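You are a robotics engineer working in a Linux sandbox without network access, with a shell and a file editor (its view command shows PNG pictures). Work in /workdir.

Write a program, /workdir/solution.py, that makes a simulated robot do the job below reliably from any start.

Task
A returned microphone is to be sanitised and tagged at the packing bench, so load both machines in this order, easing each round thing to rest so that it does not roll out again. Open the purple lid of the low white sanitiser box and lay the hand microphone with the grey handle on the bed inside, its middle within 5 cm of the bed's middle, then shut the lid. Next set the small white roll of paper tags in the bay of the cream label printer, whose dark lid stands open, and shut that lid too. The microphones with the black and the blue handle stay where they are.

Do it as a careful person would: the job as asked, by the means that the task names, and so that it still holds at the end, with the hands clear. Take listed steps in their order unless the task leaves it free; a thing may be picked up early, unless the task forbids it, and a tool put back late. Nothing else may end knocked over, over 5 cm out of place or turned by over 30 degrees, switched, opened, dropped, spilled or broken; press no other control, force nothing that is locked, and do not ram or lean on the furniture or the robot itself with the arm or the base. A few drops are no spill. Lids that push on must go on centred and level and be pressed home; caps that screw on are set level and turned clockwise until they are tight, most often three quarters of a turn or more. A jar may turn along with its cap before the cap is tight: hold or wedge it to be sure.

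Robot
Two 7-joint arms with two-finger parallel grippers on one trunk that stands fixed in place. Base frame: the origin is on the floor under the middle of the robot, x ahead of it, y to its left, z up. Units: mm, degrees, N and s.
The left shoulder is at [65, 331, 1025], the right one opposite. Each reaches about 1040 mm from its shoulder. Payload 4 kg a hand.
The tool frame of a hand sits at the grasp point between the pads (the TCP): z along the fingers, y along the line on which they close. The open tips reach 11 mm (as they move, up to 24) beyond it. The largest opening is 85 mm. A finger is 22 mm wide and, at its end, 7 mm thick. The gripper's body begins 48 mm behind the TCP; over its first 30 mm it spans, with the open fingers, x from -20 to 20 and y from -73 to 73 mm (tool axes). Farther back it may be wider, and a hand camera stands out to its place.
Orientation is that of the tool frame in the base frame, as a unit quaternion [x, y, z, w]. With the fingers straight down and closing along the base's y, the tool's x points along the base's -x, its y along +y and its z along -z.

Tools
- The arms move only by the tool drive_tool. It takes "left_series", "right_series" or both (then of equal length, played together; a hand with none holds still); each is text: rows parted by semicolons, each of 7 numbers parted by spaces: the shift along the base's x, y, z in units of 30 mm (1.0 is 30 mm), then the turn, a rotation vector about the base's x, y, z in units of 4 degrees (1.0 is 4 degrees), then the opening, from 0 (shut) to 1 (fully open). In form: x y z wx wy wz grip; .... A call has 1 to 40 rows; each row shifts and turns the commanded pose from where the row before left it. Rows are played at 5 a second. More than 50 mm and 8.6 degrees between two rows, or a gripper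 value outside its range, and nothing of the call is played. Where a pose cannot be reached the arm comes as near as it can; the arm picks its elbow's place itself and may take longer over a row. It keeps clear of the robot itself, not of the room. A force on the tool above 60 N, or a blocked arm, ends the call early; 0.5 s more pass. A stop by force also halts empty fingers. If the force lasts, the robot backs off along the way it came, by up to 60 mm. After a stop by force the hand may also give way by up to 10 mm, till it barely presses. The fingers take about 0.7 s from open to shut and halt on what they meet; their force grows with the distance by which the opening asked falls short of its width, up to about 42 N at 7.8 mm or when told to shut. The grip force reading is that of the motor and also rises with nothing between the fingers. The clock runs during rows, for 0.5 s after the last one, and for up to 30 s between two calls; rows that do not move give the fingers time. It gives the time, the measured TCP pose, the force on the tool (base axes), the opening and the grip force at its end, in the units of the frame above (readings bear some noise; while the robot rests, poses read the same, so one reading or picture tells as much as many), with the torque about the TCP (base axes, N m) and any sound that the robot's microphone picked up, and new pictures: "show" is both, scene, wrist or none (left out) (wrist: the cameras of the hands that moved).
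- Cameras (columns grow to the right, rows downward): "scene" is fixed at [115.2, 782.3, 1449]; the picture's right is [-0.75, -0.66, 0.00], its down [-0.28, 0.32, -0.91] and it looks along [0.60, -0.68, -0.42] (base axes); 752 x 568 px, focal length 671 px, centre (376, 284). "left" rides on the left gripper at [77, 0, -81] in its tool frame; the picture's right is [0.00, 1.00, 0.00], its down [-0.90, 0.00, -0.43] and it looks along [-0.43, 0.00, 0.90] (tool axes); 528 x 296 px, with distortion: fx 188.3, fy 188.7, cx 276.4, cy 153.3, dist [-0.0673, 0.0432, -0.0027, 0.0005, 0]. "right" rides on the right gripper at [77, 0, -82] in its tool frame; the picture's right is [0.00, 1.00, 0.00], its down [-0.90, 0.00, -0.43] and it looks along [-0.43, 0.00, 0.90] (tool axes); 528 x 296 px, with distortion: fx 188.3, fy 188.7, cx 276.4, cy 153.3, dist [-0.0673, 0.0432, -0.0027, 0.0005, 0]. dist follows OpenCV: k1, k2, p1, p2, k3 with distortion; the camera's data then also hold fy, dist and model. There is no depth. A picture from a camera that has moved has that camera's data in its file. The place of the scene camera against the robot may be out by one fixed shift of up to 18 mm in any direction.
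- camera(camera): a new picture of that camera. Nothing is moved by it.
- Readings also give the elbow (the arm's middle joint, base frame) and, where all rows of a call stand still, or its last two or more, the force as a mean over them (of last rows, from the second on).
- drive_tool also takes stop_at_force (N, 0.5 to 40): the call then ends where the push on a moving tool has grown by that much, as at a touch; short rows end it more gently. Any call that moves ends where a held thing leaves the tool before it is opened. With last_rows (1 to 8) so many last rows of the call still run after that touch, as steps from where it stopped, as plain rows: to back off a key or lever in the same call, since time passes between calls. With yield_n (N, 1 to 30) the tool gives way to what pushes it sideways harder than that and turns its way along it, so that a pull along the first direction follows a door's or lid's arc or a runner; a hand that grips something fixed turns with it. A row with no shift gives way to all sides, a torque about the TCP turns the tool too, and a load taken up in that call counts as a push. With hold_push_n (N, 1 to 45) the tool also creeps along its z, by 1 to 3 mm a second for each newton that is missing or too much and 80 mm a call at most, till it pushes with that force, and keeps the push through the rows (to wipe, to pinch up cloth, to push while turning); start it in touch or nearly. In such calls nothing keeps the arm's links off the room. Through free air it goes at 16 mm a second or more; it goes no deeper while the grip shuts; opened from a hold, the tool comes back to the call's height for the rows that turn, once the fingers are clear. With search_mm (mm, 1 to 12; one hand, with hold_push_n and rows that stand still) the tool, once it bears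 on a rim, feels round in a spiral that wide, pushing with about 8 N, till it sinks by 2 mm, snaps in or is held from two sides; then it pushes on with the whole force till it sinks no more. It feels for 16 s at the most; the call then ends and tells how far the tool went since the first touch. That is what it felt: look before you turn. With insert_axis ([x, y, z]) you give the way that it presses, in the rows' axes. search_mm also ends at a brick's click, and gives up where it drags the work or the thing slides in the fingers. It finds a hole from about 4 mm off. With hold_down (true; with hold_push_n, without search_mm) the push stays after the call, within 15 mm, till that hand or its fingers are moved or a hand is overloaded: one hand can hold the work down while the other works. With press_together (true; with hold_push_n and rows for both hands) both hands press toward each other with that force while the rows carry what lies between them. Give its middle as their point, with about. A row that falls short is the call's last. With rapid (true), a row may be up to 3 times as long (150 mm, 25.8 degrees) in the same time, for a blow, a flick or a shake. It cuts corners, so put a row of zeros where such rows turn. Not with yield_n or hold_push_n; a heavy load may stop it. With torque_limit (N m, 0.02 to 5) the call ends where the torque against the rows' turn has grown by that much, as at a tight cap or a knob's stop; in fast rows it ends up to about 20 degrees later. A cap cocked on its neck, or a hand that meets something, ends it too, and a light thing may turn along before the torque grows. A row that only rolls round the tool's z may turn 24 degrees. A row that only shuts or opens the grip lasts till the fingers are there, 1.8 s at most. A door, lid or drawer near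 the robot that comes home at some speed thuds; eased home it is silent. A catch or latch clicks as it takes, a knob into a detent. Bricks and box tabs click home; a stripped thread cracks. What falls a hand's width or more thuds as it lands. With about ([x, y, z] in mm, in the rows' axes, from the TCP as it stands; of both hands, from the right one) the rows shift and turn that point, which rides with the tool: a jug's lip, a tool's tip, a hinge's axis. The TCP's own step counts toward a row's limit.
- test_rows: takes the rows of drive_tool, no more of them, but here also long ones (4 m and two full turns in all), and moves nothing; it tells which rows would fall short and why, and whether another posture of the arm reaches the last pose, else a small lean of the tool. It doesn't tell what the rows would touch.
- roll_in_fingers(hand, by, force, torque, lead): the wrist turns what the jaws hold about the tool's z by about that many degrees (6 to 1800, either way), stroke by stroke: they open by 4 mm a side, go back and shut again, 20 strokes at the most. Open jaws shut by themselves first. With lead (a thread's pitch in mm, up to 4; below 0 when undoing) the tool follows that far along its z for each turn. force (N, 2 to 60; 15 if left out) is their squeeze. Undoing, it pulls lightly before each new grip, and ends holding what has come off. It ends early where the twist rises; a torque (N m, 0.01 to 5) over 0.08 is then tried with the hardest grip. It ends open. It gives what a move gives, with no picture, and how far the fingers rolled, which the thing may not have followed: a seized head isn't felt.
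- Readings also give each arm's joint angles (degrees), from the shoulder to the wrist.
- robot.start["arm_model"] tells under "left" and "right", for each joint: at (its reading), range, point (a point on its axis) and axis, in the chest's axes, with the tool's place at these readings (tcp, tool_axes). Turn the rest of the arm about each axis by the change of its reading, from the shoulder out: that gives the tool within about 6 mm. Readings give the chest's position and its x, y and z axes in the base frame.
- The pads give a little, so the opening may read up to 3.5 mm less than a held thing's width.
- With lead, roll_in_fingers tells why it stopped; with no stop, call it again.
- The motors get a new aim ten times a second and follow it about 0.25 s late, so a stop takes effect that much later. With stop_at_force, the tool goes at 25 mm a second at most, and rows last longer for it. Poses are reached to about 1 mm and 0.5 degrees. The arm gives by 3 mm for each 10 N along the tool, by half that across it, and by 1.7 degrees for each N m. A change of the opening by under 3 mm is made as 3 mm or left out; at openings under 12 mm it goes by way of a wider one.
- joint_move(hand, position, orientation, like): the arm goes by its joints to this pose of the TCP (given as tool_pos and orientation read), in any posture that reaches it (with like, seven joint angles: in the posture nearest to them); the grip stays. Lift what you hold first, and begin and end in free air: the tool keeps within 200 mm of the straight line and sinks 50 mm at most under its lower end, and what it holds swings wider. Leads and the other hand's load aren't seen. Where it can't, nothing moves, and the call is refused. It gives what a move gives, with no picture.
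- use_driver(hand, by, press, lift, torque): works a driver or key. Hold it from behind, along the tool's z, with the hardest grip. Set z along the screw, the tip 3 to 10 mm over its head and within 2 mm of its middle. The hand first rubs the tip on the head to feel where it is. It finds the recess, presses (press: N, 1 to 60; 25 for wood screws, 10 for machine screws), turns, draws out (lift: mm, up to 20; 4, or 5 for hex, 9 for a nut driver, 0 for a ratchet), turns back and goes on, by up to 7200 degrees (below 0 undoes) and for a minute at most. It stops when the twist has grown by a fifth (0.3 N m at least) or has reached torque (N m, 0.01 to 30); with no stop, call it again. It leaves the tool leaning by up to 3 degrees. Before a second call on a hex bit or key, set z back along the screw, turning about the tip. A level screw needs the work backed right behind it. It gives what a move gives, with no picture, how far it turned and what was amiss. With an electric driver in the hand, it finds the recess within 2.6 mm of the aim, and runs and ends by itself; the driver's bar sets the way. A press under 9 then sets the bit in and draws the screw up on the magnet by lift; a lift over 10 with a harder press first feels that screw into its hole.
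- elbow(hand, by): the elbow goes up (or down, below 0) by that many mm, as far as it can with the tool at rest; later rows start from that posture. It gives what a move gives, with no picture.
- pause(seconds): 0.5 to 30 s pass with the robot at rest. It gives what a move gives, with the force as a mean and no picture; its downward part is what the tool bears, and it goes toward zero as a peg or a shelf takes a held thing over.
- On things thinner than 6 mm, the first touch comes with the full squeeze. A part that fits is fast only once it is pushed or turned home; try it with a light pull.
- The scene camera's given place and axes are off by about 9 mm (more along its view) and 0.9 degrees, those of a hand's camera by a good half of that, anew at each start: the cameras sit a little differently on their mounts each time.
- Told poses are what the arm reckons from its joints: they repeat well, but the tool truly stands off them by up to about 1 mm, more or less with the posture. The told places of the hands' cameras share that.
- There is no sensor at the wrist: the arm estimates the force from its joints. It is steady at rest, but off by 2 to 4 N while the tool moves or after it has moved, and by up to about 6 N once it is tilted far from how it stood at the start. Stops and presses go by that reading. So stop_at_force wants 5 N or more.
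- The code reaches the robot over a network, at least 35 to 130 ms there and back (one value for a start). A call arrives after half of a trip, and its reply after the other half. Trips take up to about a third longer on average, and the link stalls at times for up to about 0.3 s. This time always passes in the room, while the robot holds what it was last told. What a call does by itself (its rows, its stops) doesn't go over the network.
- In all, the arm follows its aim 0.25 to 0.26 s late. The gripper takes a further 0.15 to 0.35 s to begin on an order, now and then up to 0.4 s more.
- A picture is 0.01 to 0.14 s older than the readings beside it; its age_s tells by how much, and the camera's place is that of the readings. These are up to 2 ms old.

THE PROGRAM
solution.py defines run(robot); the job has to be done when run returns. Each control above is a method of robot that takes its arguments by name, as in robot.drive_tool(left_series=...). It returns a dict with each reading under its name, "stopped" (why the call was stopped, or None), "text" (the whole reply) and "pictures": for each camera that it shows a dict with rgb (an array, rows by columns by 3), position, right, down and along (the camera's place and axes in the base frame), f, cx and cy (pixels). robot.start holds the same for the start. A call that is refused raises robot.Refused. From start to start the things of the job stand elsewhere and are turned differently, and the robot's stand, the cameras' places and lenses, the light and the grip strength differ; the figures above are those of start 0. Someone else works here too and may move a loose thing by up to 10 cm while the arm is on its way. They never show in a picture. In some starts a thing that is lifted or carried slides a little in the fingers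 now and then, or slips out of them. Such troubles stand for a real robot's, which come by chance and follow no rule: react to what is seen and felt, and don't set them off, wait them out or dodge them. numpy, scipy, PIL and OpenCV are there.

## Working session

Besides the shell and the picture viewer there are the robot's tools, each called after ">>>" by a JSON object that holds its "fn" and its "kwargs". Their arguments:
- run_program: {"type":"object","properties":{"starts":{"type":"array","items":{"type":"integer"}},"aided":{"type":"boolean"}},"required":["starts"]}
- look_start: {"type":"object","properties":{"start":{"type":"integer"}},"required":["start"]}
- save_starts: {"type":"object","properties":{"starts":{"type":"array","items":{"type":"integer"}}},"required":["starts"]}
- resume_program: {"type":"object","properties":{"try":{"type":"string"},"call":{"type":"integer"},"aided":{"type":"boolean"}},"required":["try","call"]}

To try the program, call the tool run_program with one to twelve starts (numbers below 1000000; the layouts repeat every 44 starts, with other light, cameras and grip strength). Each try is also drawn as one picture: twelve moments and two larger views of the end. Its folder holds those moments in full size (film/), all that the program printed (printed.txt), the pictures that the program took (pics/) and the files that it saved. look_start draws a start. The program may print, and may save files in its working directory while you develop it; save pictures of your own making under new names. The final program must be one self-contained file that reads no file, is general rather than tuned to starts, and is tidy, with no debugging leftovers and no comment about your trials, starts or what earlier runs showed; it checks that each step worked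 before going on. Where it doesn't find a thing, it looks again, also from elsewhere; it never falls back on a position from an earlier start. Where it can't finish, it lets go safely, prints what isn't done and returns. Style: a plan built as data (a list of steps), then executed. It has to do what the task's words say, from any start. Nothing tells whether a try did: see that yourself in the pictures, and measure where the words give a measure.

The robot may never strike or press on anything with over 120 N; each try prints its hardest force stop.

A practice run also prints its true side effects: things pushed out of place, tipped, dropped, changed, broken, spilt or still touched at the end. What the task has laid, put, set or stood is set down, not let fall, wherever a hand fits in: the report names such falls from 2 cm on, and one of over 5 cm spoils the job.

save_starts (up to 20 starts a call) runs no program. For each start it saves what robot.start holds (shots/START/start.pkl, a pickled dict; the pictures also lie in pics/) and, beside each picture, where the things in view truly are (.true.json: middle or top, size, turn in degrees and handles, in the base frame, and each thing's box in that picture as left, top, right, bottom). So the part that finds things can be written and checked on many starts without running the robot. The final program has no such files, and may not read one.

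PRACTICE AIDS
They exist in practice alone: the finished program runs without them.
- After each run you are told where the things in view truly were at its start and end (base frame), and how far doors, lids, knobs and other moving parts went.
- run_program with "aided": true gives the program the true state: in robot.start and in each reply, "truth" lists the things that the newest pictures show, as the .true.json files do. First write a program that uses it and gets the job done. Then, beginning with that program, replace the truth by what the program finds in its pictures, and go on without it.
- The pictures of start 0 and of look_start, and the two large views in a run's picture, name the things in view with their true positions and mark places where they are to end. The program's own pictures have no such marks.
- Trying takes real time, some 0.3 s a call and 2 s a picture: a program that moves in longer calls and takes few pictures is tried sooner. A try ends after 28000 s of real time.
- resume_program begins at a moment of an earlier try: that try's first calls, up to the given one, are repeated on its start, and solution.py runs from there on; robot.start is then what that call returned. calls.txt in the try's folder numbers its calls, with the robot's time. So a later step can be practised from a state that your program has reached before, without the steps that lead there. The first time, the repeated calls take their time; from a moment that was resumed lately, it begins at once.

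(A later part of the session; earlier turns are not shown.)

```bash
cd /workdir; cat src/f_job.py
```

```text
# ------------------------------------------------------- the work at a machine

class View(NamedTuple):
    """A way to look at a point on a machine's middle line."""
    ahead: float  # x of the point in the machine's frame
    distance: float
    heading: float
    tilt: float


FRONT_VIEWS = [View(-105, 265, 0, 50), View(-105, 265, 0, 62)]
SIDE_VIEWS = [View(-135, 245, 70, 25), View(-135, 245, -70, 25)]
DECK_VIEWS = [View(-110, 240, 0, 30), FRONT_VIEWS[0], *SIDE_VIEWS]
BENCH_VIEWS = [View(-400, 300, 0, 25), View(-350, 270, 50, 25), View(-350, 270, -50, 25)]
ALL_VIEWS = BENCH_VIEWS[:1] + DECK_VIEWS + BENCH_VIEWS[1:]
TURNING_PLACE = np.array([-390.0, 0, 0])  # bare bench in front of a machine
OPEN, HALF_SHUT, SHUT = 97.0, 50.0, 2.5  # lid angles


class Station:
    """A machine as it was last seen, and the hand that works at it."""

    def __init__(self, machine, hands):
        self.machine, self.hands = machine, hands
        self.thing = machine.load  # the model of the load as it was last seen to lie
        self.hand = self.pose = self.angle = None
        self.tried = []  # holds on the load; one that has failed is less welcome the next time

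    def note(self, values):
        self.pose, self.angle = upright(*values[:2], BENCH, values[2]), min(values[3], 100)

    def picture(self, view):
        target = self.pose.place([view.ahead, 0, 55])
        return self.hand.look_at(target, view.distance, self.pose.yaw + view.heading, view.tilt)

    def get_ready(self):
        for hand in self.hands:
            hand.unwind()

    def leave(self):
        self.hand.move(self.hand.rest_pose())

    # ---- finding the machine

    def survey(self):
        """The machine's rough place, from the hands at rest; they turn outward if they do not see it."""
        places = grid(upright(0, 0, BENCH, 0), (-300, 1300), (-1300, 1300), [0], range(-48, 49, 8), 12)
        places = places[np.abs(np.hypot(*places.T[:2]) - 950) < 300]
        places[:, 3] += bearing(places.T)
        for outward in (0, 45, 20, -20):
            found = []
            for hand in self.hands:
                hand.move(hand.rest_pose(outward), opening=FULL_OPENING)
                found.append(self.machine.spot(hand.picture(), places, self.machine.found_at))
            share, values = max(found, key=lambda entry: entry[0])
            if share > 0.6:
                return values
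        raise Trouble(f"the {self.machine.name} is nowhere in view")

    def respot(self, picture):
        """Look for the machine afresh, all round the place where it was seen."""
        places = grid(self.pose, (-120, 121), (-120, 121), [0], range(-24, 25, 6), 10)
        return self.machine.spot(picture, places, self.angle)[1]

    def locate(self):
        """Find the machine, then fix its place and the camera's mount from three sides."""
        self.note(self.survey())
        seat = self.pose.place(self.machine.seat)
        self.hand = min(self.hands, key=lambda hand: np.linalg.norm(seat - hand.shoulder))
        pictures = [self.picture(FRONT_VIEWS[0])]
        values = self.respot(pictures[0])
        self.note(values)
        pictures += [self.picture(view) for view in SIDE_VIEWS]

        def shape(trial):
            for picture in pictures:
                picture.correct(trial[4:])
            return self.machine.shape(trial)

        values = fit(shape, [*values, *self.hand.mount], [10, 10, 3, 3, 3, 3, 6, 0.3, 0.3, 0.3],
                     pictures, (14, 10, 6, 4, 3, 2))
        if np.mean([support(shape(values), picture) for picture in pictures]) < 0.65:
            raise Trouble(f"the views of the {self.machine.name} do not agree")
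        self.note(values)
        self.hand.mount = values[4:]

    def look(self):
        """See where the machine stands now and how far its lid is open.  Gives the picture."""
        for view in FRONT_VIEWS:
            picture = self.picture(view)
            share, values = self.machine.measure(picture, [*self.pose.at[:2], self.pose.yaw])
            if share < 0.6:
                share, values = self.machine.measure(picture, self.respot(picture))
            if share >= 0.6:
                self.note(values)
                return picture
        raise Trouble(f"the {self.machine.name} and its lid cannot be made out")

    # ---- the lid

    def at_lid(self, angle, out, up, tilts, local):
        """The tool pose that puts a point of the tool on a point given from the lid's upper front edge."""
        machine = self.machine
        point = machine.lid_frame(self.pose, angle).place([-machine.depth - out, 0, machine.height + up])
        poses = (tool_pose(point, pointing(self.pose.yaw, tilt), local) for tilt in tilts)
        return self.hand.eased(min(poses, key=self.hand.strain), point)

    def open_lid(self):
        """Raise the lid with the shut fingertips under its tab."""
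        self.look()
        if self.angle > OPEN - 7:
            return
        arc = [self.at_lid(angle, 15.5, -13, [50], (fingertip(0) - 5) * Z)
               for angle in np.linspace(self.angle - 9, OPEN, 27)]
        self.hand.move(arc[0].backed(50), opening=0)
        self.hand.move(*arc, speed=SLOW, touch=12)
        self.hand.move(self.hand.aim.backed(70), speed=CARRY)
        self.look()
        if self.angle < OPEN - 7:
            raise Trouble(f"the lid stands at {self.angle:.0f} degrees")

    def pull_lid(self):
        """Pinch the tab by its edges and draw the lid half way down."""
        arc = [self.at_lid(angle, 15, -3, range(45, 71), (fingertip(44) - 10) * Z)
               for angle in np.linspace(self.angle, HALF_SHUT, 13)]
        self.hand.move(arc[0].backed(45), opening=62)
        if not self.hand.move(arc[0], speed=SLOW, touch=10):
            self.hand.grip(40)
            with suppress(Slip):  # the tab turns between the pads and may slide out on the way
                self.hand.move(*arc[1:], speed=SLOW)
            self.hand.grip(62)
        self.hand.move(self.hand.aim.backed(50), speed=CARRY)

    def push_lid(self):
        """Ease the lid home with the shut fingertips on its top."""
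        tip = np.array([-FINGER_HALF_WIDTH, 0, fingertip(0)])
        arc = [self.at_lid(angle, -5, 0, [35], tip) for angle in (*np.linspace(self.angle + 12, 8, 12), -4)]
        self.hand.move(arc[0].shifted(30 * Z), arc[0], speed=CARRY, opening=0)
        if not self.hand.move(*arc[1:-1], speed=SLOW, touch=10):
            self.hand.move(arc[-1], speed=CREEP / 3.5, touch=10)
        self.hand.move(self.hand.aim.backed(50), speed=CARRY)

    def shut_lid(self):
        self.look()
        for _ in range(4):
            if self.angle > HALF_SHUT + 8:
                self.pull_lid()
            else:
                self.push_lid()
            stray = self.thing.sight(self.look(), self.places(self.thing, (-260, 0)))
            if stray is not None and np.linalg.norm(stray.at - self.seats()[0].at) > 45:
                raise Trouble(f"the {self.thing.name} has left its seat")
            if self.angle < SHUT:
                return
        raise Trouble(f"the lid stands at {self.angle:.0f} degrees")

    # ---- the load

    def seats(self):
        """The poses in which the load may rest in the machine or, if it has fallen over, on the turning place."""
        place, yaws = (TURNING_PLACE, (90, -90)) if self.thing.tumbles else (self.machine.seat, self.machine.seatings)
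        return [self.pose.carry(upright(*(place + self.thing.rest * Z), yaw)) for yaw in yaws]

    def misfit(self, pose, goal):
        """The turn that brings the load's axis from one pose into line with another."""
        return swing(pose.axes @ self.thing.axis, goal.axes @ self.thing.axis)

    def is_seated(self, pose):
        distance, angle = self.machine.leeway
        return any(np.linalg.norm(pose.at - seat.at) < distance and np.linalg.norm(self.misfit(pose, seat)) < angle
                   for seat in self.seats())

    def places(self, thing, xs):
        """The places where a thing may lie within that span of the machine's x."""
        return np.vstack([grid(self.pose, np.clip((floor.xs[0] - floor.overhang, floor.xs[1]), *xs),
                               (floor.ys[0] - floor.overhang, floor.ys[1] + floor.overhang),
                               [floor.top + thing.rest], thing.yaws, 6) for floor in self.machine.floors])

    def search(self, views, upsets=()):
        """The load's pose, and the picture that shows it.  The upsets are looked for if it is not seen upright."""
        picture = cache(self.picture)
        for thing, view in product((self.machine.load, *upsets), views):
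            pose = thing.sight(picture(view), self.places(thing, (view.ahead - 150, view.ahead + 200)))
            if pose is not None:
                self.thing = thing
                return pose, picture(view)
        raise Trouble(f"the {self.thing.name} is nowhere in view")

    def awkwardness(self, tool, openings, rise):
        """A cost for the tool's standing so, and rising from there: for reach, the floors and the open lid."""
        corners = tool.place(hand_corners(*openings))
        too_deep = max(floor.depth(self.pose.local(corners)) for floor in self.machine.floors)
        corners = self.machine.lid_frame(self.pose, self.angle).local(tool.place(BODY_CORNERS))
        in_lid = corners[corners[:, 0] > -self.machine.depth - 50, 2].max(initial=-99) + 18
        winding = abs(wrap(tool.yaw - bearing(tool.at - self.hand.shoulder)))
        lean = np.degrees(np.arccos(min(-tool.axes[2, 2], 1)))
        strain = max(self.hand.strain(tool), self.hand.strain(tool.shifted(rise * Z)))
        return (0.6 * strain + 10 * too_deep + max(in_lid, 0)
                + 0.02 * winding + 0.2 * max(winding - 110, 0) + 0.1 * lean)

    def choose_grip(self, lying, picture):
        """The easiest way to move the load: the grip on it, the tool's pose at a seat, and that seat."""
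        wood = np.median(picture.tones(grid(lying, (-150, 150), (-150, 150), [0], [0], 10)[:, :3]), axis=0)

        neighbours = self.thing.neighbours(picture, lying)

        def taking(grip):
            """Least where the fingers come down on bare bench, clear of neighbours, in a way not yet tried."""
            tool, ys = lying.carry(grip.pose), grip.opening / 2 + np.array([2.5, 8.5, 16.5])
            spots = tool.place(list(product((-13, 0, 13), [*ys, *-ys], [fingertip(grip.width)])))
            spots[:, 2] = lying.at[2]
            clutter = np.sum(np.linalg.norm(picture.tones(spots)[:, 1:] - wood[1:], axis=1) > 0.25)
            corners = tool.place(hand_corners(grip.opening))
            too_near = max((solid.depth(other.local(corners))
                            for other, solid in product(neighbours, self.thing.solids)), default=0)
            repeats = sum(np.linalg.norm(turn_of(old.axes.T @ grip.pose.axes)) < 15 for old in self.tried)
            return self.awkwardness(tool, (grip.width, grip.opening), 75) + 10 * too_near + 3 * (clutter + repeats)

        spins = [Pose(np.zeros(3), turn(self.thing.axis, angle)) for angle in self.thing.spins]
        seats, ways = self.seats(), []
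        for grip in self.thing.grips:
            spun = [grip._replace(pose=spin.carry(grip.pose)) for spin in spins]
            takes = [(taking(hold), hold) for hold in spun]
            puts = [(self.awkwardness(seat.carry(hold.pose), (grip.width,), 10), seat.carry(hold.pose), seat)
                    for seat, hold in product(seats, spun)]
            take, put = (min(options, key=lambda option: option[0]) for options in (takes, puts))
            ways.append((grip.cost + take[0] + put[0], take[1], *put[1:]))
        return min(ways, key=lambda way: way[0])[1:]

    def follow(self, lying):
        """Where the load lies now, and whether it has stayed where it was."""
        heights = [BENCH + floor.top + self.thing.rest for floor in self.machine.floors]
        seen = self.thing.follow(self.hand.picture(), lying, heights)
        if seen is None:
            raise Trouble(f"the {self.thing.name} is no longer where it was seen")
        return seen, np.linalg.norm(seen.at - lying.at) + np.linalg.norm(self.misfit(seen, lying)) / 2 < 5

    def reach(self, *poses):
        """Bring the open fingers round the load, feeling for anything in their way."""
        self.hand.move(*poses, speed=SLOW, touch=10)
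        if np.linalg.norm(self.hand.pose.at - poses[-1].at) > 6:
            raise Trouble("the fingers met something on the way down")

    def clasp(self, width):
        hand = self.hand
        hand.grip(width - 12)
        if not -4 < hand.width - width < 5:
            raise Trouble(f"the fingers shut to {hand.width:.0f} mm")
        hand.taken_at = hand.pose

    def take(self, lying, grip):
        """Come down round the load, looking on the way, and grip it.  Gives its pose."""
        hand, hold = self.hand, grip.pose
        hand.move(lying.carry(hold).backed(75).shifted(self.pose.axes @ [-50, 0, 50]))
        for _ in range(5):
            hand.move(lying.carry(hold).backed(75), speed=CARRY, opening=grip.opening)
            lying, still = self.follow(lying)
            if not still:
                continue
            self.reach(lying.carry(hold).backed(50), lying.carry(hold))
            lying, still = self.follow(lying)
            if still:
                self.clasp(grip.width)
                return lying
            hand.move(hand.aim.backed(75), speed=SLOW)
        raise Trouble(f"the {self.thing.name} does not lie still")

    def put(self, lying, release, seat):
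        """Carry the load over its seat, see how it sits in the fingers, and lower it till it rests."""
        hand = self.hand
        held = hand.pose.inverse().carry(lying)
        level = BENCH + self.machine.seat[2] + self.thing.rest + 33  # of its middle, clear of the deck
        over = release.shifted((level - seat.at[2]) * Z)
        hand.move(hand.aim.shifted(max(level - lying.at[2], 30) * Z), speed=SLOW)
        hand.move(over.shifted(-60 * self.pose.axes[:, 0]), over, speed=CARRY)
        seen = self.thing.follow(hand.picture(), hand.pose.carry(held))
        if seen is not None:
            held = hand.pose.inverse().carry(seen)
        axes = turn(self.misfit(release.carry(held), seat), 1) @ release.axes
        foot = tool_pose(seat.at, axes, held.place(-self.thing.keel * Z))
        release = foot.at_height(tool_pose(seat.at, axes, held.at).at[2])
        hand.move(release.shifted(28 * Z), release.shifted(18 * Z), speed=SLOW, touch=10)
        hand.move(release.shifted(-15 * Z), speed=CREEP, touch=5)
        if hand.pose.at[2] > release.at[2] + 14:
            raise Trouble(f"the {self.thing.name} met something above its seat")
        hand.let_go()

    def bring(self, lying, picture):
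        """Take the load from where the picture shows it and set it on its seat."""
        grip, release, seat = self.choose_grip(lying, picture)
        self.tried.append(grip.pose)
        self.put(self.take(lying, grip), release, seat)

    def load(self):
        lying, picture = self.search(ALL_VIEWS)
        if self.is_seated(lying):
            return
        self.bring(lying, picture)
        if not self.is_seated(self.search(DECK_VIEWS)[0]):
            raise Trouble(f"the {self.thing.name} does not lie in its seat")

    # ---- a load that has fallen over

    def tumble(self):
        """Turn the load over on the turning place, a quarter turn with each grip."""
        hand, width = self.hand, ROLL_WIDTH
        start, end, aloft = 55, -35, 50  # the hand's tilts, and the height of the load's middle between them

        def tool(height, tilt):
            axes = pointing(self.pose.yaw - 90 * hand.side, tilt)
            return tool_pose(self.pose.place(TURNING_PLACE + height * Z), axes, (fingertip(width) - 3) * Z)

        hand.move(tool(aloft, start).backed(50), opening=width + SPARE)
        for before, after in zip((self.thing.rest, *self.thing.tumbles), self.thing.tumbles):
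            self.reach(tool(before, start))
            self.clasp(width)
            hand.move(tool(aloft, start), tool(aloft, end), tool(after + 8, end), speed=SLOW)
            hand.move(tool(after - 8, end), speed=CREEP, touch=5)
            hand.taken_at = None
            hand.grip(width + SPARE)
        hand.let_go()

    def right_load(self):
        """See that the load lies the right way up; if it has fallen over, turn it back."""
        for _ in range(3):
            lying, picture = self.search(ALL_VIEWS, self.machine.upsets)
            if not self.thing.tumbles:
                return
            self.bring(lying, picture)
            self.tumble()
        raise Trouble(f"the {self.thing.name} has not come to lie the right way up")


# -------------------------------------------------------------------- the plan

class Step(NamedTuple):
    words: str
    machine: Machine
    action: Callable
    tries: int = 3
    back: int = 0  # how many earlier steps are done again after a failure


PLAN = [
    Step("raise the hands to look", SANITISER, Station.get_ready),
    Step("find the sanitiser", SANITISER, Station.locate),
    Step("open the sanitiser's lid", SANITISER, Station.open_lid),
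    Step("lay the grey microphone on the bed", SANITISER, Station.load, tries=9),
    Step("shut the sanitiser's lid", SANITISER, Station.shut_lid, back=2),
    Step("draw the hand clear of the sanitiser", SANITISER, Station.leave),
    Step("find the printer", PRINTER, Station.locate),
    Step("see that the printer's lid is open", PRINTER, Station.open_lid),
    Step("see that the tag roll lies the right way up", PRINTER, Station.right_load, tries=6),
    Step("set the tag roll in the bay", PRINTER, Station.load, tries=9, back=1),
    Step("shut the printer's lid", PRINTER, Station.shut_lid, back=3),
    Step("draw the hand clear of the printer", PRINTER, Station.leave),
]


def run(robot):
    hands = [Hand(robot, "left"), Hand(robot, "right")]
    stations = {machine: Station(machine, hands) for machine in (SANITISER, PRINTER)}
    tries_left = [step.tries for step in PLAN]
    index = 0
    while index < len(PLAN):
        step = PLAN[index]
        try:
            step.action(stations[step.machine])
        except Trouble as trouble:
            print(f"Could not {step.words}: {trouble}.")
            for hand in hands:
                hand.withdraw()
            tries_left[index] -= 1
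            if not tries_left[index]:
                print("Not done: " + "; ".join(step.words for step in PLAN[index:]) + ".")
                return
            index -= step.back
        else:
            index += 1
    print("Both machines are loaded and shut.")
```

```bash
cd /workdir; cat src/a_base.py src/b_hand.py
```

```text
"""Load the microphone sanitiser, then the label printer, and shut both lids.

Everything is found by the hand cameras: the outline of a model is slid over the
bench, then fitted to the picture's edges.  The job is the list PLAN at the end of
the file; each step looks first, acts, and checks its result before the next starts.

Units are mm, degrees, N and s, in the robot's base frame unless said otherwise.
"""
from contextlib import suppress
from dataclasses import dataclass, replace
from functools import cache
from itertools import product
from typing import Callable, NamedTuple

import cv2
import numpy as np
from scipy.optimize import least_squares
from scipy.spatial.transform import Rotation

BENCH = 880.0  # height of the bench top
X, Y, Z = np.eye(3)


class Trouble(Exception):
    """Something did not go as meant; the step may be tried again."""


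class Slip(Trouble):
    """What the fingers held has left them."""


# ------------------------------------------------------------------ geometry

def turn(axis, angle):
    """The matrix of a turn about a unit axis."""
    return Rotation.from_rotvec(np.asarray(axis) * angle, degrees=True).as_matrix()


def turn_of(matrix):
    """The rotation vector of a matrix."""
    return Rotation.from_matrix(matrix).as_rotvec(degrees=True)


def unit(vector):
    return vector / np.maximum(np.linalg.norm(vector, axis=-1, keepdims=True), 1e-9)


def swing(start, end):
    """The rotation vector of the least turn from one unit vector to another."""
    return unit(np.cross(start, end)) * np.degrees(np.arccos(np.clip(start @ end, -1, 1)))


def wrap(angle):
    return (angle + 180) % 360 - 180


def bearing(vector):
    return np.degrees(np.arctan2(vector[1], vector[0]))


class Pose(NamedTuple):
    """A frame: its origin, and its axes as the columns of a matrix."""
    at: np.ndarray
    axes: np.ndarray

    def place(self, local):
        return self.at + np.asarray(local) @ self.axes.T

    def local(self, point):
        return (np.asarray(point) - self.at) @ self.axes

    def carry(self, inner):
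        """The base-frame pose of a frame that is given in this one."""
        return Pose(self.place(inner.at), self.axes @ inner.axes)

    def inverse(self):
        return Pose(-self.at @ self.axes, self.axes.T)

    def shifted(self, by):
        return Pose(self.at + by, self.axes)

    def at_height(self, z):
        return self.shifted((z - self.at[2]) * Z)

    def backed(self, distance):
        """A tool pose drawn back along its fingers."""
        return self.shifted(-distance * self.axes[:, 2])

    @property
    def yaw(self):
        return bearing(self.axes[:, 0])


def upright(x, y, z, yaw):
    return Pose(np.array([x, y, z], float), turn(Z, yaw))


def pointing(heading, tilt):
    """Tool axes with the fingers leant from straight down toward a heading, camera on top."""
    return turn(Z, heading) @ turn(Y, -tilt) @ np.diag([1.0, -1.0, -1.0])


def tool_pose(point, axes, local):
    """The tool pose that puts a point of the tool (local) on a point of the room."""
    return Pose(point - axes @ local, axes)


# --------------------------------------------------------------------- hands

FULL_OPENING = 85.0
FINGER_HALF_WIDTH = 11.0
FINGER_OUTLINE = (0, 34, 44), (7, 13, 32)  # distances from the tip, and the thickness there
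CAMERA_AT = np.array([77.0, 0.0, -81.0])  # in the tool frame
WRIST_AT = np.array([0.0, 0.0, -310.0])
BODY_CORNERS = np.array([(x, side * y, z) for side in (1, -1) for xs, y, z in [
    ((-20, 20), 66, -48), ((-53, 97), 25, -70), ((-53, 97), 25, -105), ((-45, 45), 45, -150)] for x in xs])
NEAR, FAR = 320.0, 705.0  # easy distances of the wrist from the shoulder
FAST, CARRY, SLOW, CREEP = 150.0, 100.0, 50.0, 10.0  # mm/s


def fingertip(opening):
    """How far the fingertips reach beyond the tool point: they swing forward as they shut."""
    return np.sqrt(57.15 ** 2 - (opening / 2 - 4.9) ** 2) - 32.5


@cache
def hand_corners(*openings):
    """The outermost points of the gripper, with its fingers at each of these openings."""
    fingers = [(x * FINGER_HALF_WIDTH, y * (opening / 2 + np.interp(back, *FINGER_OUTLINE)), fingertip(opening) - back)
               for opening, x, y, back in product(openings, (1, -1), (1, -1), range(0, 45, 4))]
    return np.array([*fingers, *BODY_CORNERS])


class Hand:
    """One arm: where it stands, where it was told to be, and its moves."""

    def __init__(self, robot, name):
        self.robot, self.name = robot, name
        self.side = 1 if name == "left" else -1
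        joints = robot.start["arm_model"][name]["point"]
        self.shoulder = np.array(robot.start["chest position"]) + [*joints[0][:2], joints[1][2]]
        self.read(robot.start)
        self.aim, self.opening = self.pose, FULL_OPENING
        self.mount = np.zeros(6)  # how the camera sits off its told place
        self.taken_at = None  # the pose in which a held thing was taken up

    def read(self, reply):
        self.pose = Pose(np.array(reply[f"{self.name}_tool_pos"], float),
                         Rotation.from_quat(reply[f"{self.name}_orientation"]).as_matrix())
        self.width = reply[f"{self.name}_width"]

    def strain(self, pose):
        """By how much a pose lies outside the arm's easy reach."""
        distance = np.linalg.norm(pose.place(WRIST_AT) - self.shoulder)
        return max(distance - FAR, NEAR - distance, 0.0)

    def eased(self, pose, pivot):
        """The pose, turned about a point by the least angle that brings it into easy reach."""
        arm, line = pose.place(WRIST_AT) - pivot, self.shoulder - pivot
        a, b = np.linalg.norm(arm), np.linalg.norm(line)
        wanted = np.clip(np.linalg.norm(arm - line), NEAR, FAR)
        now, then = np.degrees(np.arccos(np.clip(
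            [arm @ line / (a * b), (a * a + b * b - wanted ** 2) / (2 * a * b)], -1, 1)))
        change = turn(unit(np.cross(arm, line)), now - then)
        return Pose(pivot + change @ (pose.at - pivot), change @ pose.axes)

    def lean_and_roll(self, pose):
        """Tool axes as a lean from straight down and a roll that does not wind up the wrist."""
        lean = swing(-Z, pose.axes[:, 2])
        outward = bearing(pose.at - self.shoulder)
        heading = bearing(turn(lean, -1) @ pose.axes[:, 0])
        return np.append(lean[:2], outward + wrap(heading - outward))

    def path(self, poses, speed):
        """The poses, one for each row, on straight lines from the present aim through the given ones."""
        steps = [self.aim]
        for goal in poses:
            start = steps[-1]
            first, last = self.lean_and_roll(start), self.lean_and_roll(goal)
            count = max(np.linalg.norm(goal.at - start.at) * 5 / speed,
                        np.linalg.norm(last - first) / (7.0 if speed >= FAST else 5.0), 1)
            for part in np.linspace(0, 1, int(np.ceil(count)) + 1)[1:]:
                lean_x, lean_y, heading = first + part * (last - first)
                steps.append(Pose(start.at + part * (goal.at - start.at),
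                                  turn([lean_x, lean_y, 0], 1) @ pointing(heading, 0)))
        return steps

    def series(self, steps):
        rows = [[*(b.at - a.at) / 30, *turn_of(b.axes @ a.axes.T) / 4, self.opening / FULL_OPENING]
                for a, b in zip(steps, steps[1:])]
        return {f"{self.name}_series": "; ".join(" ".join(f"{v:.5f}" for v in row) for row in rows)}

    def call(self, control, **arguments):
        """Use a control of the robot; tell whether it ended at a touch that was asked for."""
        try:
            reply = control(**arguments)
        except self.robot.Refused as refusal:
            raise Trouble(f"the {self.name} arm refused a move: {refusal}") from refusal
        self.read(reply)
        stopped = reply["stopped"]
        if not stopped:
            return False
        self.aim = self.pose
        if "as much as was asked" in stopped:
            return True
        if "left the tool" in stopped:
            self.taken_at = None
            raise Slip(f"it slipped out of the {self.name} hand")
        raise Trouble(f"the {self.name} arm {stopped}")

    def move(self, *poses, speed=FAST, opening=None, touch=None):
        """Go through the poses.  With touch (N), stop at a contact and tell whether there was one."""
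        if opening is not None:
            self.opening = float(np.clip(opening, 0, FULL_OPENING))
        steps = self.path(poses, speed)
        options = {} if touch is None else {"stop_at_force": touch}
        for first in range(0, len(steps) - 1, 40):
            part = steps[first:first + 41]
            if self.call(self.robot.drive_tool, **self.series(part), **options):
                return True
            self.aim = part[-1]
        miss = np.linalg.norm(self.pose.at - self.aim.at)
        twist = np.linalg.norm(turn_of(self.pose.axes @ self.aim.axes.T))
        if miss > 2.5 or twist > 1.5:
            self.aim = self.pose
        if miss > 12 or twist > 6:
            raise Trouble(f"the {self.name} hand fell {miss:.0f} mm and {twist:.0f} degrees short")
        return False

    def grip(self, opening):
        self.move(self.aim, opening=opening)

    def let_go(self):
        """Open a little if the fingers press on something, and back off along them."""
        self.taken_at = None
        if self.width > self.opening + 2.5:
            self.grip(self.width + 10)
        self.move(self.aim.backed(50), speed=SLOW)

    def rest_pose(self, outward=0.0):
        """High and near the trunk, the camera looking out over the bench."""
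        out = turn(Z, self.side * outward) @ [360, -80 * self.side, 0]
        return Pose(self.shoulder * [1, 1, 0] + out + (BENCH + 320) * Z, pointing(self.side * outward, 55))

    def unwind(self):
        """Go to the rest pose by the joints, from near it, with the elbow up and the wrist straight."""
        pose = self.rest_pose()
        like = [-self.side * float(bearing(pose.place(WRIST_AT) - self.shoulder)), 0, 0, 100, 0, 45, 0]
        self.call(self.robot.joint_move, hand=self.name, position=pose.at.tolist(), like=like,
                  orientation=Rotation.from_matrix(pose.axes).as_quat().tolist())
        self.aim = self.pose

    def withdraw(self):
        """After a trouble: set a held thing back where it was taken up, let go and come to rest."""
        if self.taken_at is not None:
            with suppress(Trouble):
                clear = self.aim.shifted(15 * Z)
                self.move(clear, self.taken_at.at_height(clear.at[2]), speed=SLOW)
            with suppress(Trouble):
                self.move(self.aim.at_height(BENCH), speed=CREEP, touch=6)
        with suppress(Trouble):
            if self.pose.at[2] < BENCH + 250:
                self.let_go()
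        with suppress(Trouble):
            self.move(self.rest_pose())
        with suppress(Trouble):
            if np.linalg.norm(self.pose.at - self.rest_pose().at) < 100:
                self.unwind()

    def picture(self):
        self.call(self.robot.pause, seconds=0.5)  # till the arm has come to rest
        shot = self.robot.camera(camera=self.name)["pictures"][self.name]
        return Picture(shot, self.pose, self.width, self.mount)

    def look_at(self, target, distance, heading, tilt):
        """A picture with the target in its middle, from that distance."""
        sight = turn(Y, -25.5) @ Z
        pose = tool_pose(target, pointing(heading, tilt), CAMERA_AT + distance * sight)
        self.move(self.eased(pose, target), opening=FULL_OPENING)
        return self.picture()
```

```bash
cd /workdir; cat src/c_picture.py src/d_fit.py
```

```text
# ------------------------------------------------------------------ pictures

TONES = np.array([[1, 1, 1], [8, 0, -8], [-4, 8, -4]]).T / 6  # from red, green, blue to brightness and two hues


class Picture:
    """A hand camera's picture, freed of the lens's distortion."""

    def __init__(self, shot, tool, opening, mount):
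        self.lens = np.array([[shot["f"], 0, shot["cx"]], [0, shot["fy"], shot["cy"]], [0, 0, 1]])
        self.told = Pose(np.array(shot["position"], float),
                         np.array([shot["right"], shot["down"], shot["along"]], float).T)
        self.tool = tool
        self.correct(mount)
        rgb = np.asarray(shot["rgb"], np.float32)
        maps = cv2.initUndistortRectifyMap(self.lens, np.array(shot["dist"], float), None, self.lens,
                                           rgb.shape[1::-1], cv2.CV_32FC1)
        self.rgb = cv2.remap(rgb, *maps, cv2.INTER_CUBIC, borderMode=cv2.BORDER_REPLICATE).clip(0, 255)
        self.rgb = cv2.GaussianBlur(self.rgb, (0, 0), 0.6) + 12
        hidden = 1 - cv2.remap(np.ones(rgb.shape[:2], np.uint8), *maps, cv2.INTER_NEAREST)
        for outline in self.fingers(opening):
            cv2.fillConvexPoly(hidden, cv2.convexHull(outline.round().astype(np.int32)), 1)
        self.rgb[hidden > 0] = np.nan

    def fingers(self, opening):
        """The pixels of the corners of the blocks that the two fingers fill."""
        half, tip = opening / 2, fingertip(opening)
        sections = [(12, half - 1, half + 8, tip + 1), (13, half - 1, half + 13, tip - 34),
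                    (15, half - 1, half + 32, tip - 44), (20, half / 2, 62, -60)]
        for side, block in product((1, -1), zip(sections, sections[1:])):
            corners = [[x, side * y, z] for wide, *ys, z in block for x in (-wide, wide) for y in ys]
            yield self.pixels(self.tool.place(corners))

    def correct(self, mount):
        """Allow for the way the camera truly sits: a shift and a turn in its own axes."""
        self.eye = self.told.carry(Pose(mount[:3], turn(mount[3:], 1)))

    def pixels(self, points):
        seen = self.eye.local(points) @ self.lens.T
        return seen[..., :2] / np.maximum(seen[..., 2:], 1.0)

    def shows(self, points):
        pixels = self.pixels(points)
        return ((pixels > 0) & (pixels < self.rgb.shape[1::-1])).all(axis=-1)

    def scale(self, point):
        """Pixels to the millimetre at that point."""
        return self.lens[0, 0] / np.linalg.norm(point - self.eye.at)

    def colours(self, pixels):
        """The colours at these pixels; NaN outside the picture and behind the fingers."""
        grid = np.asarray(pixels, np.float32).reshape(len(pixels), -1, 2)
        found = cv2.remap(self.rgb, grid, None, cv2.INTER_LINEAR, borderValue=(np.nan,) * 3)
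        return found.reshape(*pixels.shape[:-1], 3)

    def tones(self, points):
        """Brightness and hues at those of the points that can be seen."""
        tones = np.log(self.colours(self.pixels(np.asarray(points)))) @ TONES
        return tones[~np.isnan(tones[:, 0])]


# ------------------------------------------------- finding shapes in pictures

def contrast(change, step):
    """How much a change of colour counts as an edge.  step weighs red, green, blue and a change of any kind."""
    return (change * step[..., :3]).sum(axis=-1) + step[..., 3] * np.linalg.norm(change @ TONES, axis=-1)


class Part(NamedTuple):
    """A convex piece of a thing.  In a list of parts, later ones hide earlier ones."""
    corners: np.ndarray
    step: np.ndarray  # how red, green and blue change from the part to what is around it

    def posed(self, pose):
        return Part(pose.place(self.corners), self.step)


def block(xs, ys, zs, step):
    return Part(np.array(list(product(xs, ys, zs)), float), np.array(step))


def turned(profile, step):
    """A round part about the z axis, from pairs of height and radius."""
    angles = np.radians(np.arange(0, 360, 15))
    corners = [[r * np.cos(a), r * np.sin(a), z] for z, r in profile for a in angles]
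    return Part(np.array(corners), np.array(step))


class Outline:
    """Points spread along the visible outlines of parts, as a projection shows them."""

    def __init__(self, parts, project, spacing):
        flats = [project(part.corners).astype(np.float32) for part in parts]
        hulls = [cv2.convexHull(flat, returnPoints=False)[:, 0] for flat in flats]
        rows, first = [], 0
        for index, (flat, hull) in enumerate(zip(flats, hulls)):
            sides = flat[np.roll(hull, -1)] - flat[hull]
            lengths = np.linalg.norm(sides, axis=1)
            ends = np.cumsum(lengths)
            count = int(np.clip(ends[-1] / spacing, 12, 60))
            for way in (np.arange(count) + 0.5) * ends[-1] / count:
                k = np.searchsorted(ends, way)
                share = 1 - (ends[k] - way) / lengths[k]
                point = (flat[hull[k]] + share * sides[k]).tolist()
                if all(cv2.pointPolygonTest(over[rim], point, True) < -spacing / 3
                       for over, rim in zip(flats[index + 1:], hulls[index + 1:])):
                    rows.append((index, first + hull[k], first + hull[(k + 1) % len(hull)], share,
                                 sides[k] @ [[0, -1], [1, 0]] / lengths[k]))
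            first += len(flat)
        self.part, self.start, self.end, self.share, self.outward = map(np.array, zip(*rows))
        self.step = np.array([part.step for part in parts])[self.part]

    def points(self, parts):
        corners = np.vstack([part.corners for part in parts])
        return corners[self.start] + self.share[:, None] * (corners[self.end] - corners[self.start])

    def edges(self, picture, parts, reach):
        """For each point: its pixel, how far outward the best edge lies, and that edge's strength."""
        pixels = picture.pixels(self.points(parts))
        offsets = np.arange(-reach - 1.5, reach + 1.6, 0.5)
        line = pixels[:, None] + offsets[:, None] * self.outward[:, None]
        aside = self.outward[:, None, ::-1] * [1, -1]
        colours = sum(picture.colours(line + k * aside) for k in (-1, 0, 1))
        colours /= colours[:, len(offsets) // 2 - 4:len(offsets) // 2 + 5].mean(axis=1, keepdims=True)
        slope = contrast(colours[:, 4:] - colours[:, :-4], self.step[:, None])
        before, here, after, offsets = slope[:, :-2], slope[:, 1:-1], slope[:, 2:], offsets[3:-3]
        peaks = np.where((here > before) & (here >= after) & (here > 0), here, 0)
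        best = np.argmax(np.sqrt(peaks) * np.exp(-(offsets / reach) ** 2 / 1.5), axis=1)
        before, here, after, peak = (a[np.arange(len(best)), best] for a in (before, here, after, peaks))
        fine = np.where(peak > 0, (after - before) / np.maximum(2 * here - before - after, 1e-6) / 4, 0)
        return pixels, offsets[best] + fine, np.where(np.isnan(colours[:, len(offsets) // 2, 0]), np.nan, peak)


def scan(picture, parts, places, blur, count):
    """The best few places (rows of x, y, z, yaw) for an upright thing whose outline is known to within blur."""
    outline = Outline(parts, lambda p: p[:, :2] * (1 + p[:, 2:] / 2000), 2.5 * blur)
    across = np.pad(outline.outward, ((0, 0), (0, 1))) * blur
    pairs = outline.points(parts)[:, None] + np.stack([-across, across], axis=1)
    places, scores = places[picture.shows(places[:, :3])], []
    for some in np.array_split(places, len(places) // 4000 + 1):
        axes = Rotation.from_euler("z", some[:, 3:], degrees=True).as_matrix()
        points = some[:, None, :3] + pairs.reshape(-1, 3) @ axes.transpose(0, 2, 1)
        colours = np.log(picture.colours(picture.pixels(points)))
        inside, outside = colours[:, ::2], colours[:, 1::2]
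        edged = np.tanh(contrast(outside - inside, outline.step) / 0.25)
        patchy = np.tanh(np.linalg.norm(np.diff(inside, axis=1) @ TONES, axis=-1) / 0.25)
        edged[:, 1:] -= patchy * outline.step[1:, 3]
        scores.append(np.nan_to_num(edged).mean(axis=1))
    scores, found = np.concatenate(scores), []
    for _ in range(count):
        found.append(places[np.argmax(scores)])
        scores[(np.abs(places - found[-1]) < [4 * blur, 4 * blur, 15, 90]).all(axis=1)] = -1
    return found


def fit(shape, values, spread, pictures, reaches):
    """Adjust the values till the outline of shape(values) lies on the pictures' edges.

    spread says how far each value may be off.
    """
    guess, values = np.array(values, float), np.array(values, float)
    for reach in reaches:
        parts, matches = shape(values), []
        for picture in pictures:
            outline = Outline(parts, picture.pixels, 4)
            pixels, offsets, strength = outline.edges(picture, parts, reach)
            strength = np.nan_to_num(strength)
            matches.append((picture, outline, pixels + offsets[:, None] * outline.outward,
                            strength / (strength + 0.08)))

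        def misses(trial):
            moved = shape(trial)
            gaps = np.concatenate([weight * ((picture.pixels(outline.points(moved)) - edges) * outline.outward).sum(1)
                                   for picture, outline, edges, weight in matches])
            soft = np.sign(gaps) * np.sqrt(np.log1p((gaps * 4 / reach) ** 2))
            return np.append(soft, (trial - guess) / spread)

        values = least_squares(misses, values, method="lm", x_scale=spread, max_nfev=8 * (len(values) + 1)).x
    return values


def support(parts, picture):
    """For each part, the share of its visible outline that lies on an edge (0 if little of it shows)."""
    outline = Outline(parts, picture.pixels, 4)
    leeway = max(1.2, 1.6 * picture.scale(parts[0].corners.mean(axis=0)))
    _, offsets, strength = outline.edges(picture, parts, np.ceil(leeway) + 1)
    good, seen = (np.abs(offsets) < leeway) & (strength > 0.05 * (1 + outline.step[:, 3])), ~np.isnan(strength)
    return np.bincount(outline.part, good, len(parts)) / np.maximum(np.bincount(outline.part, seen, len(parts)), 8)
```

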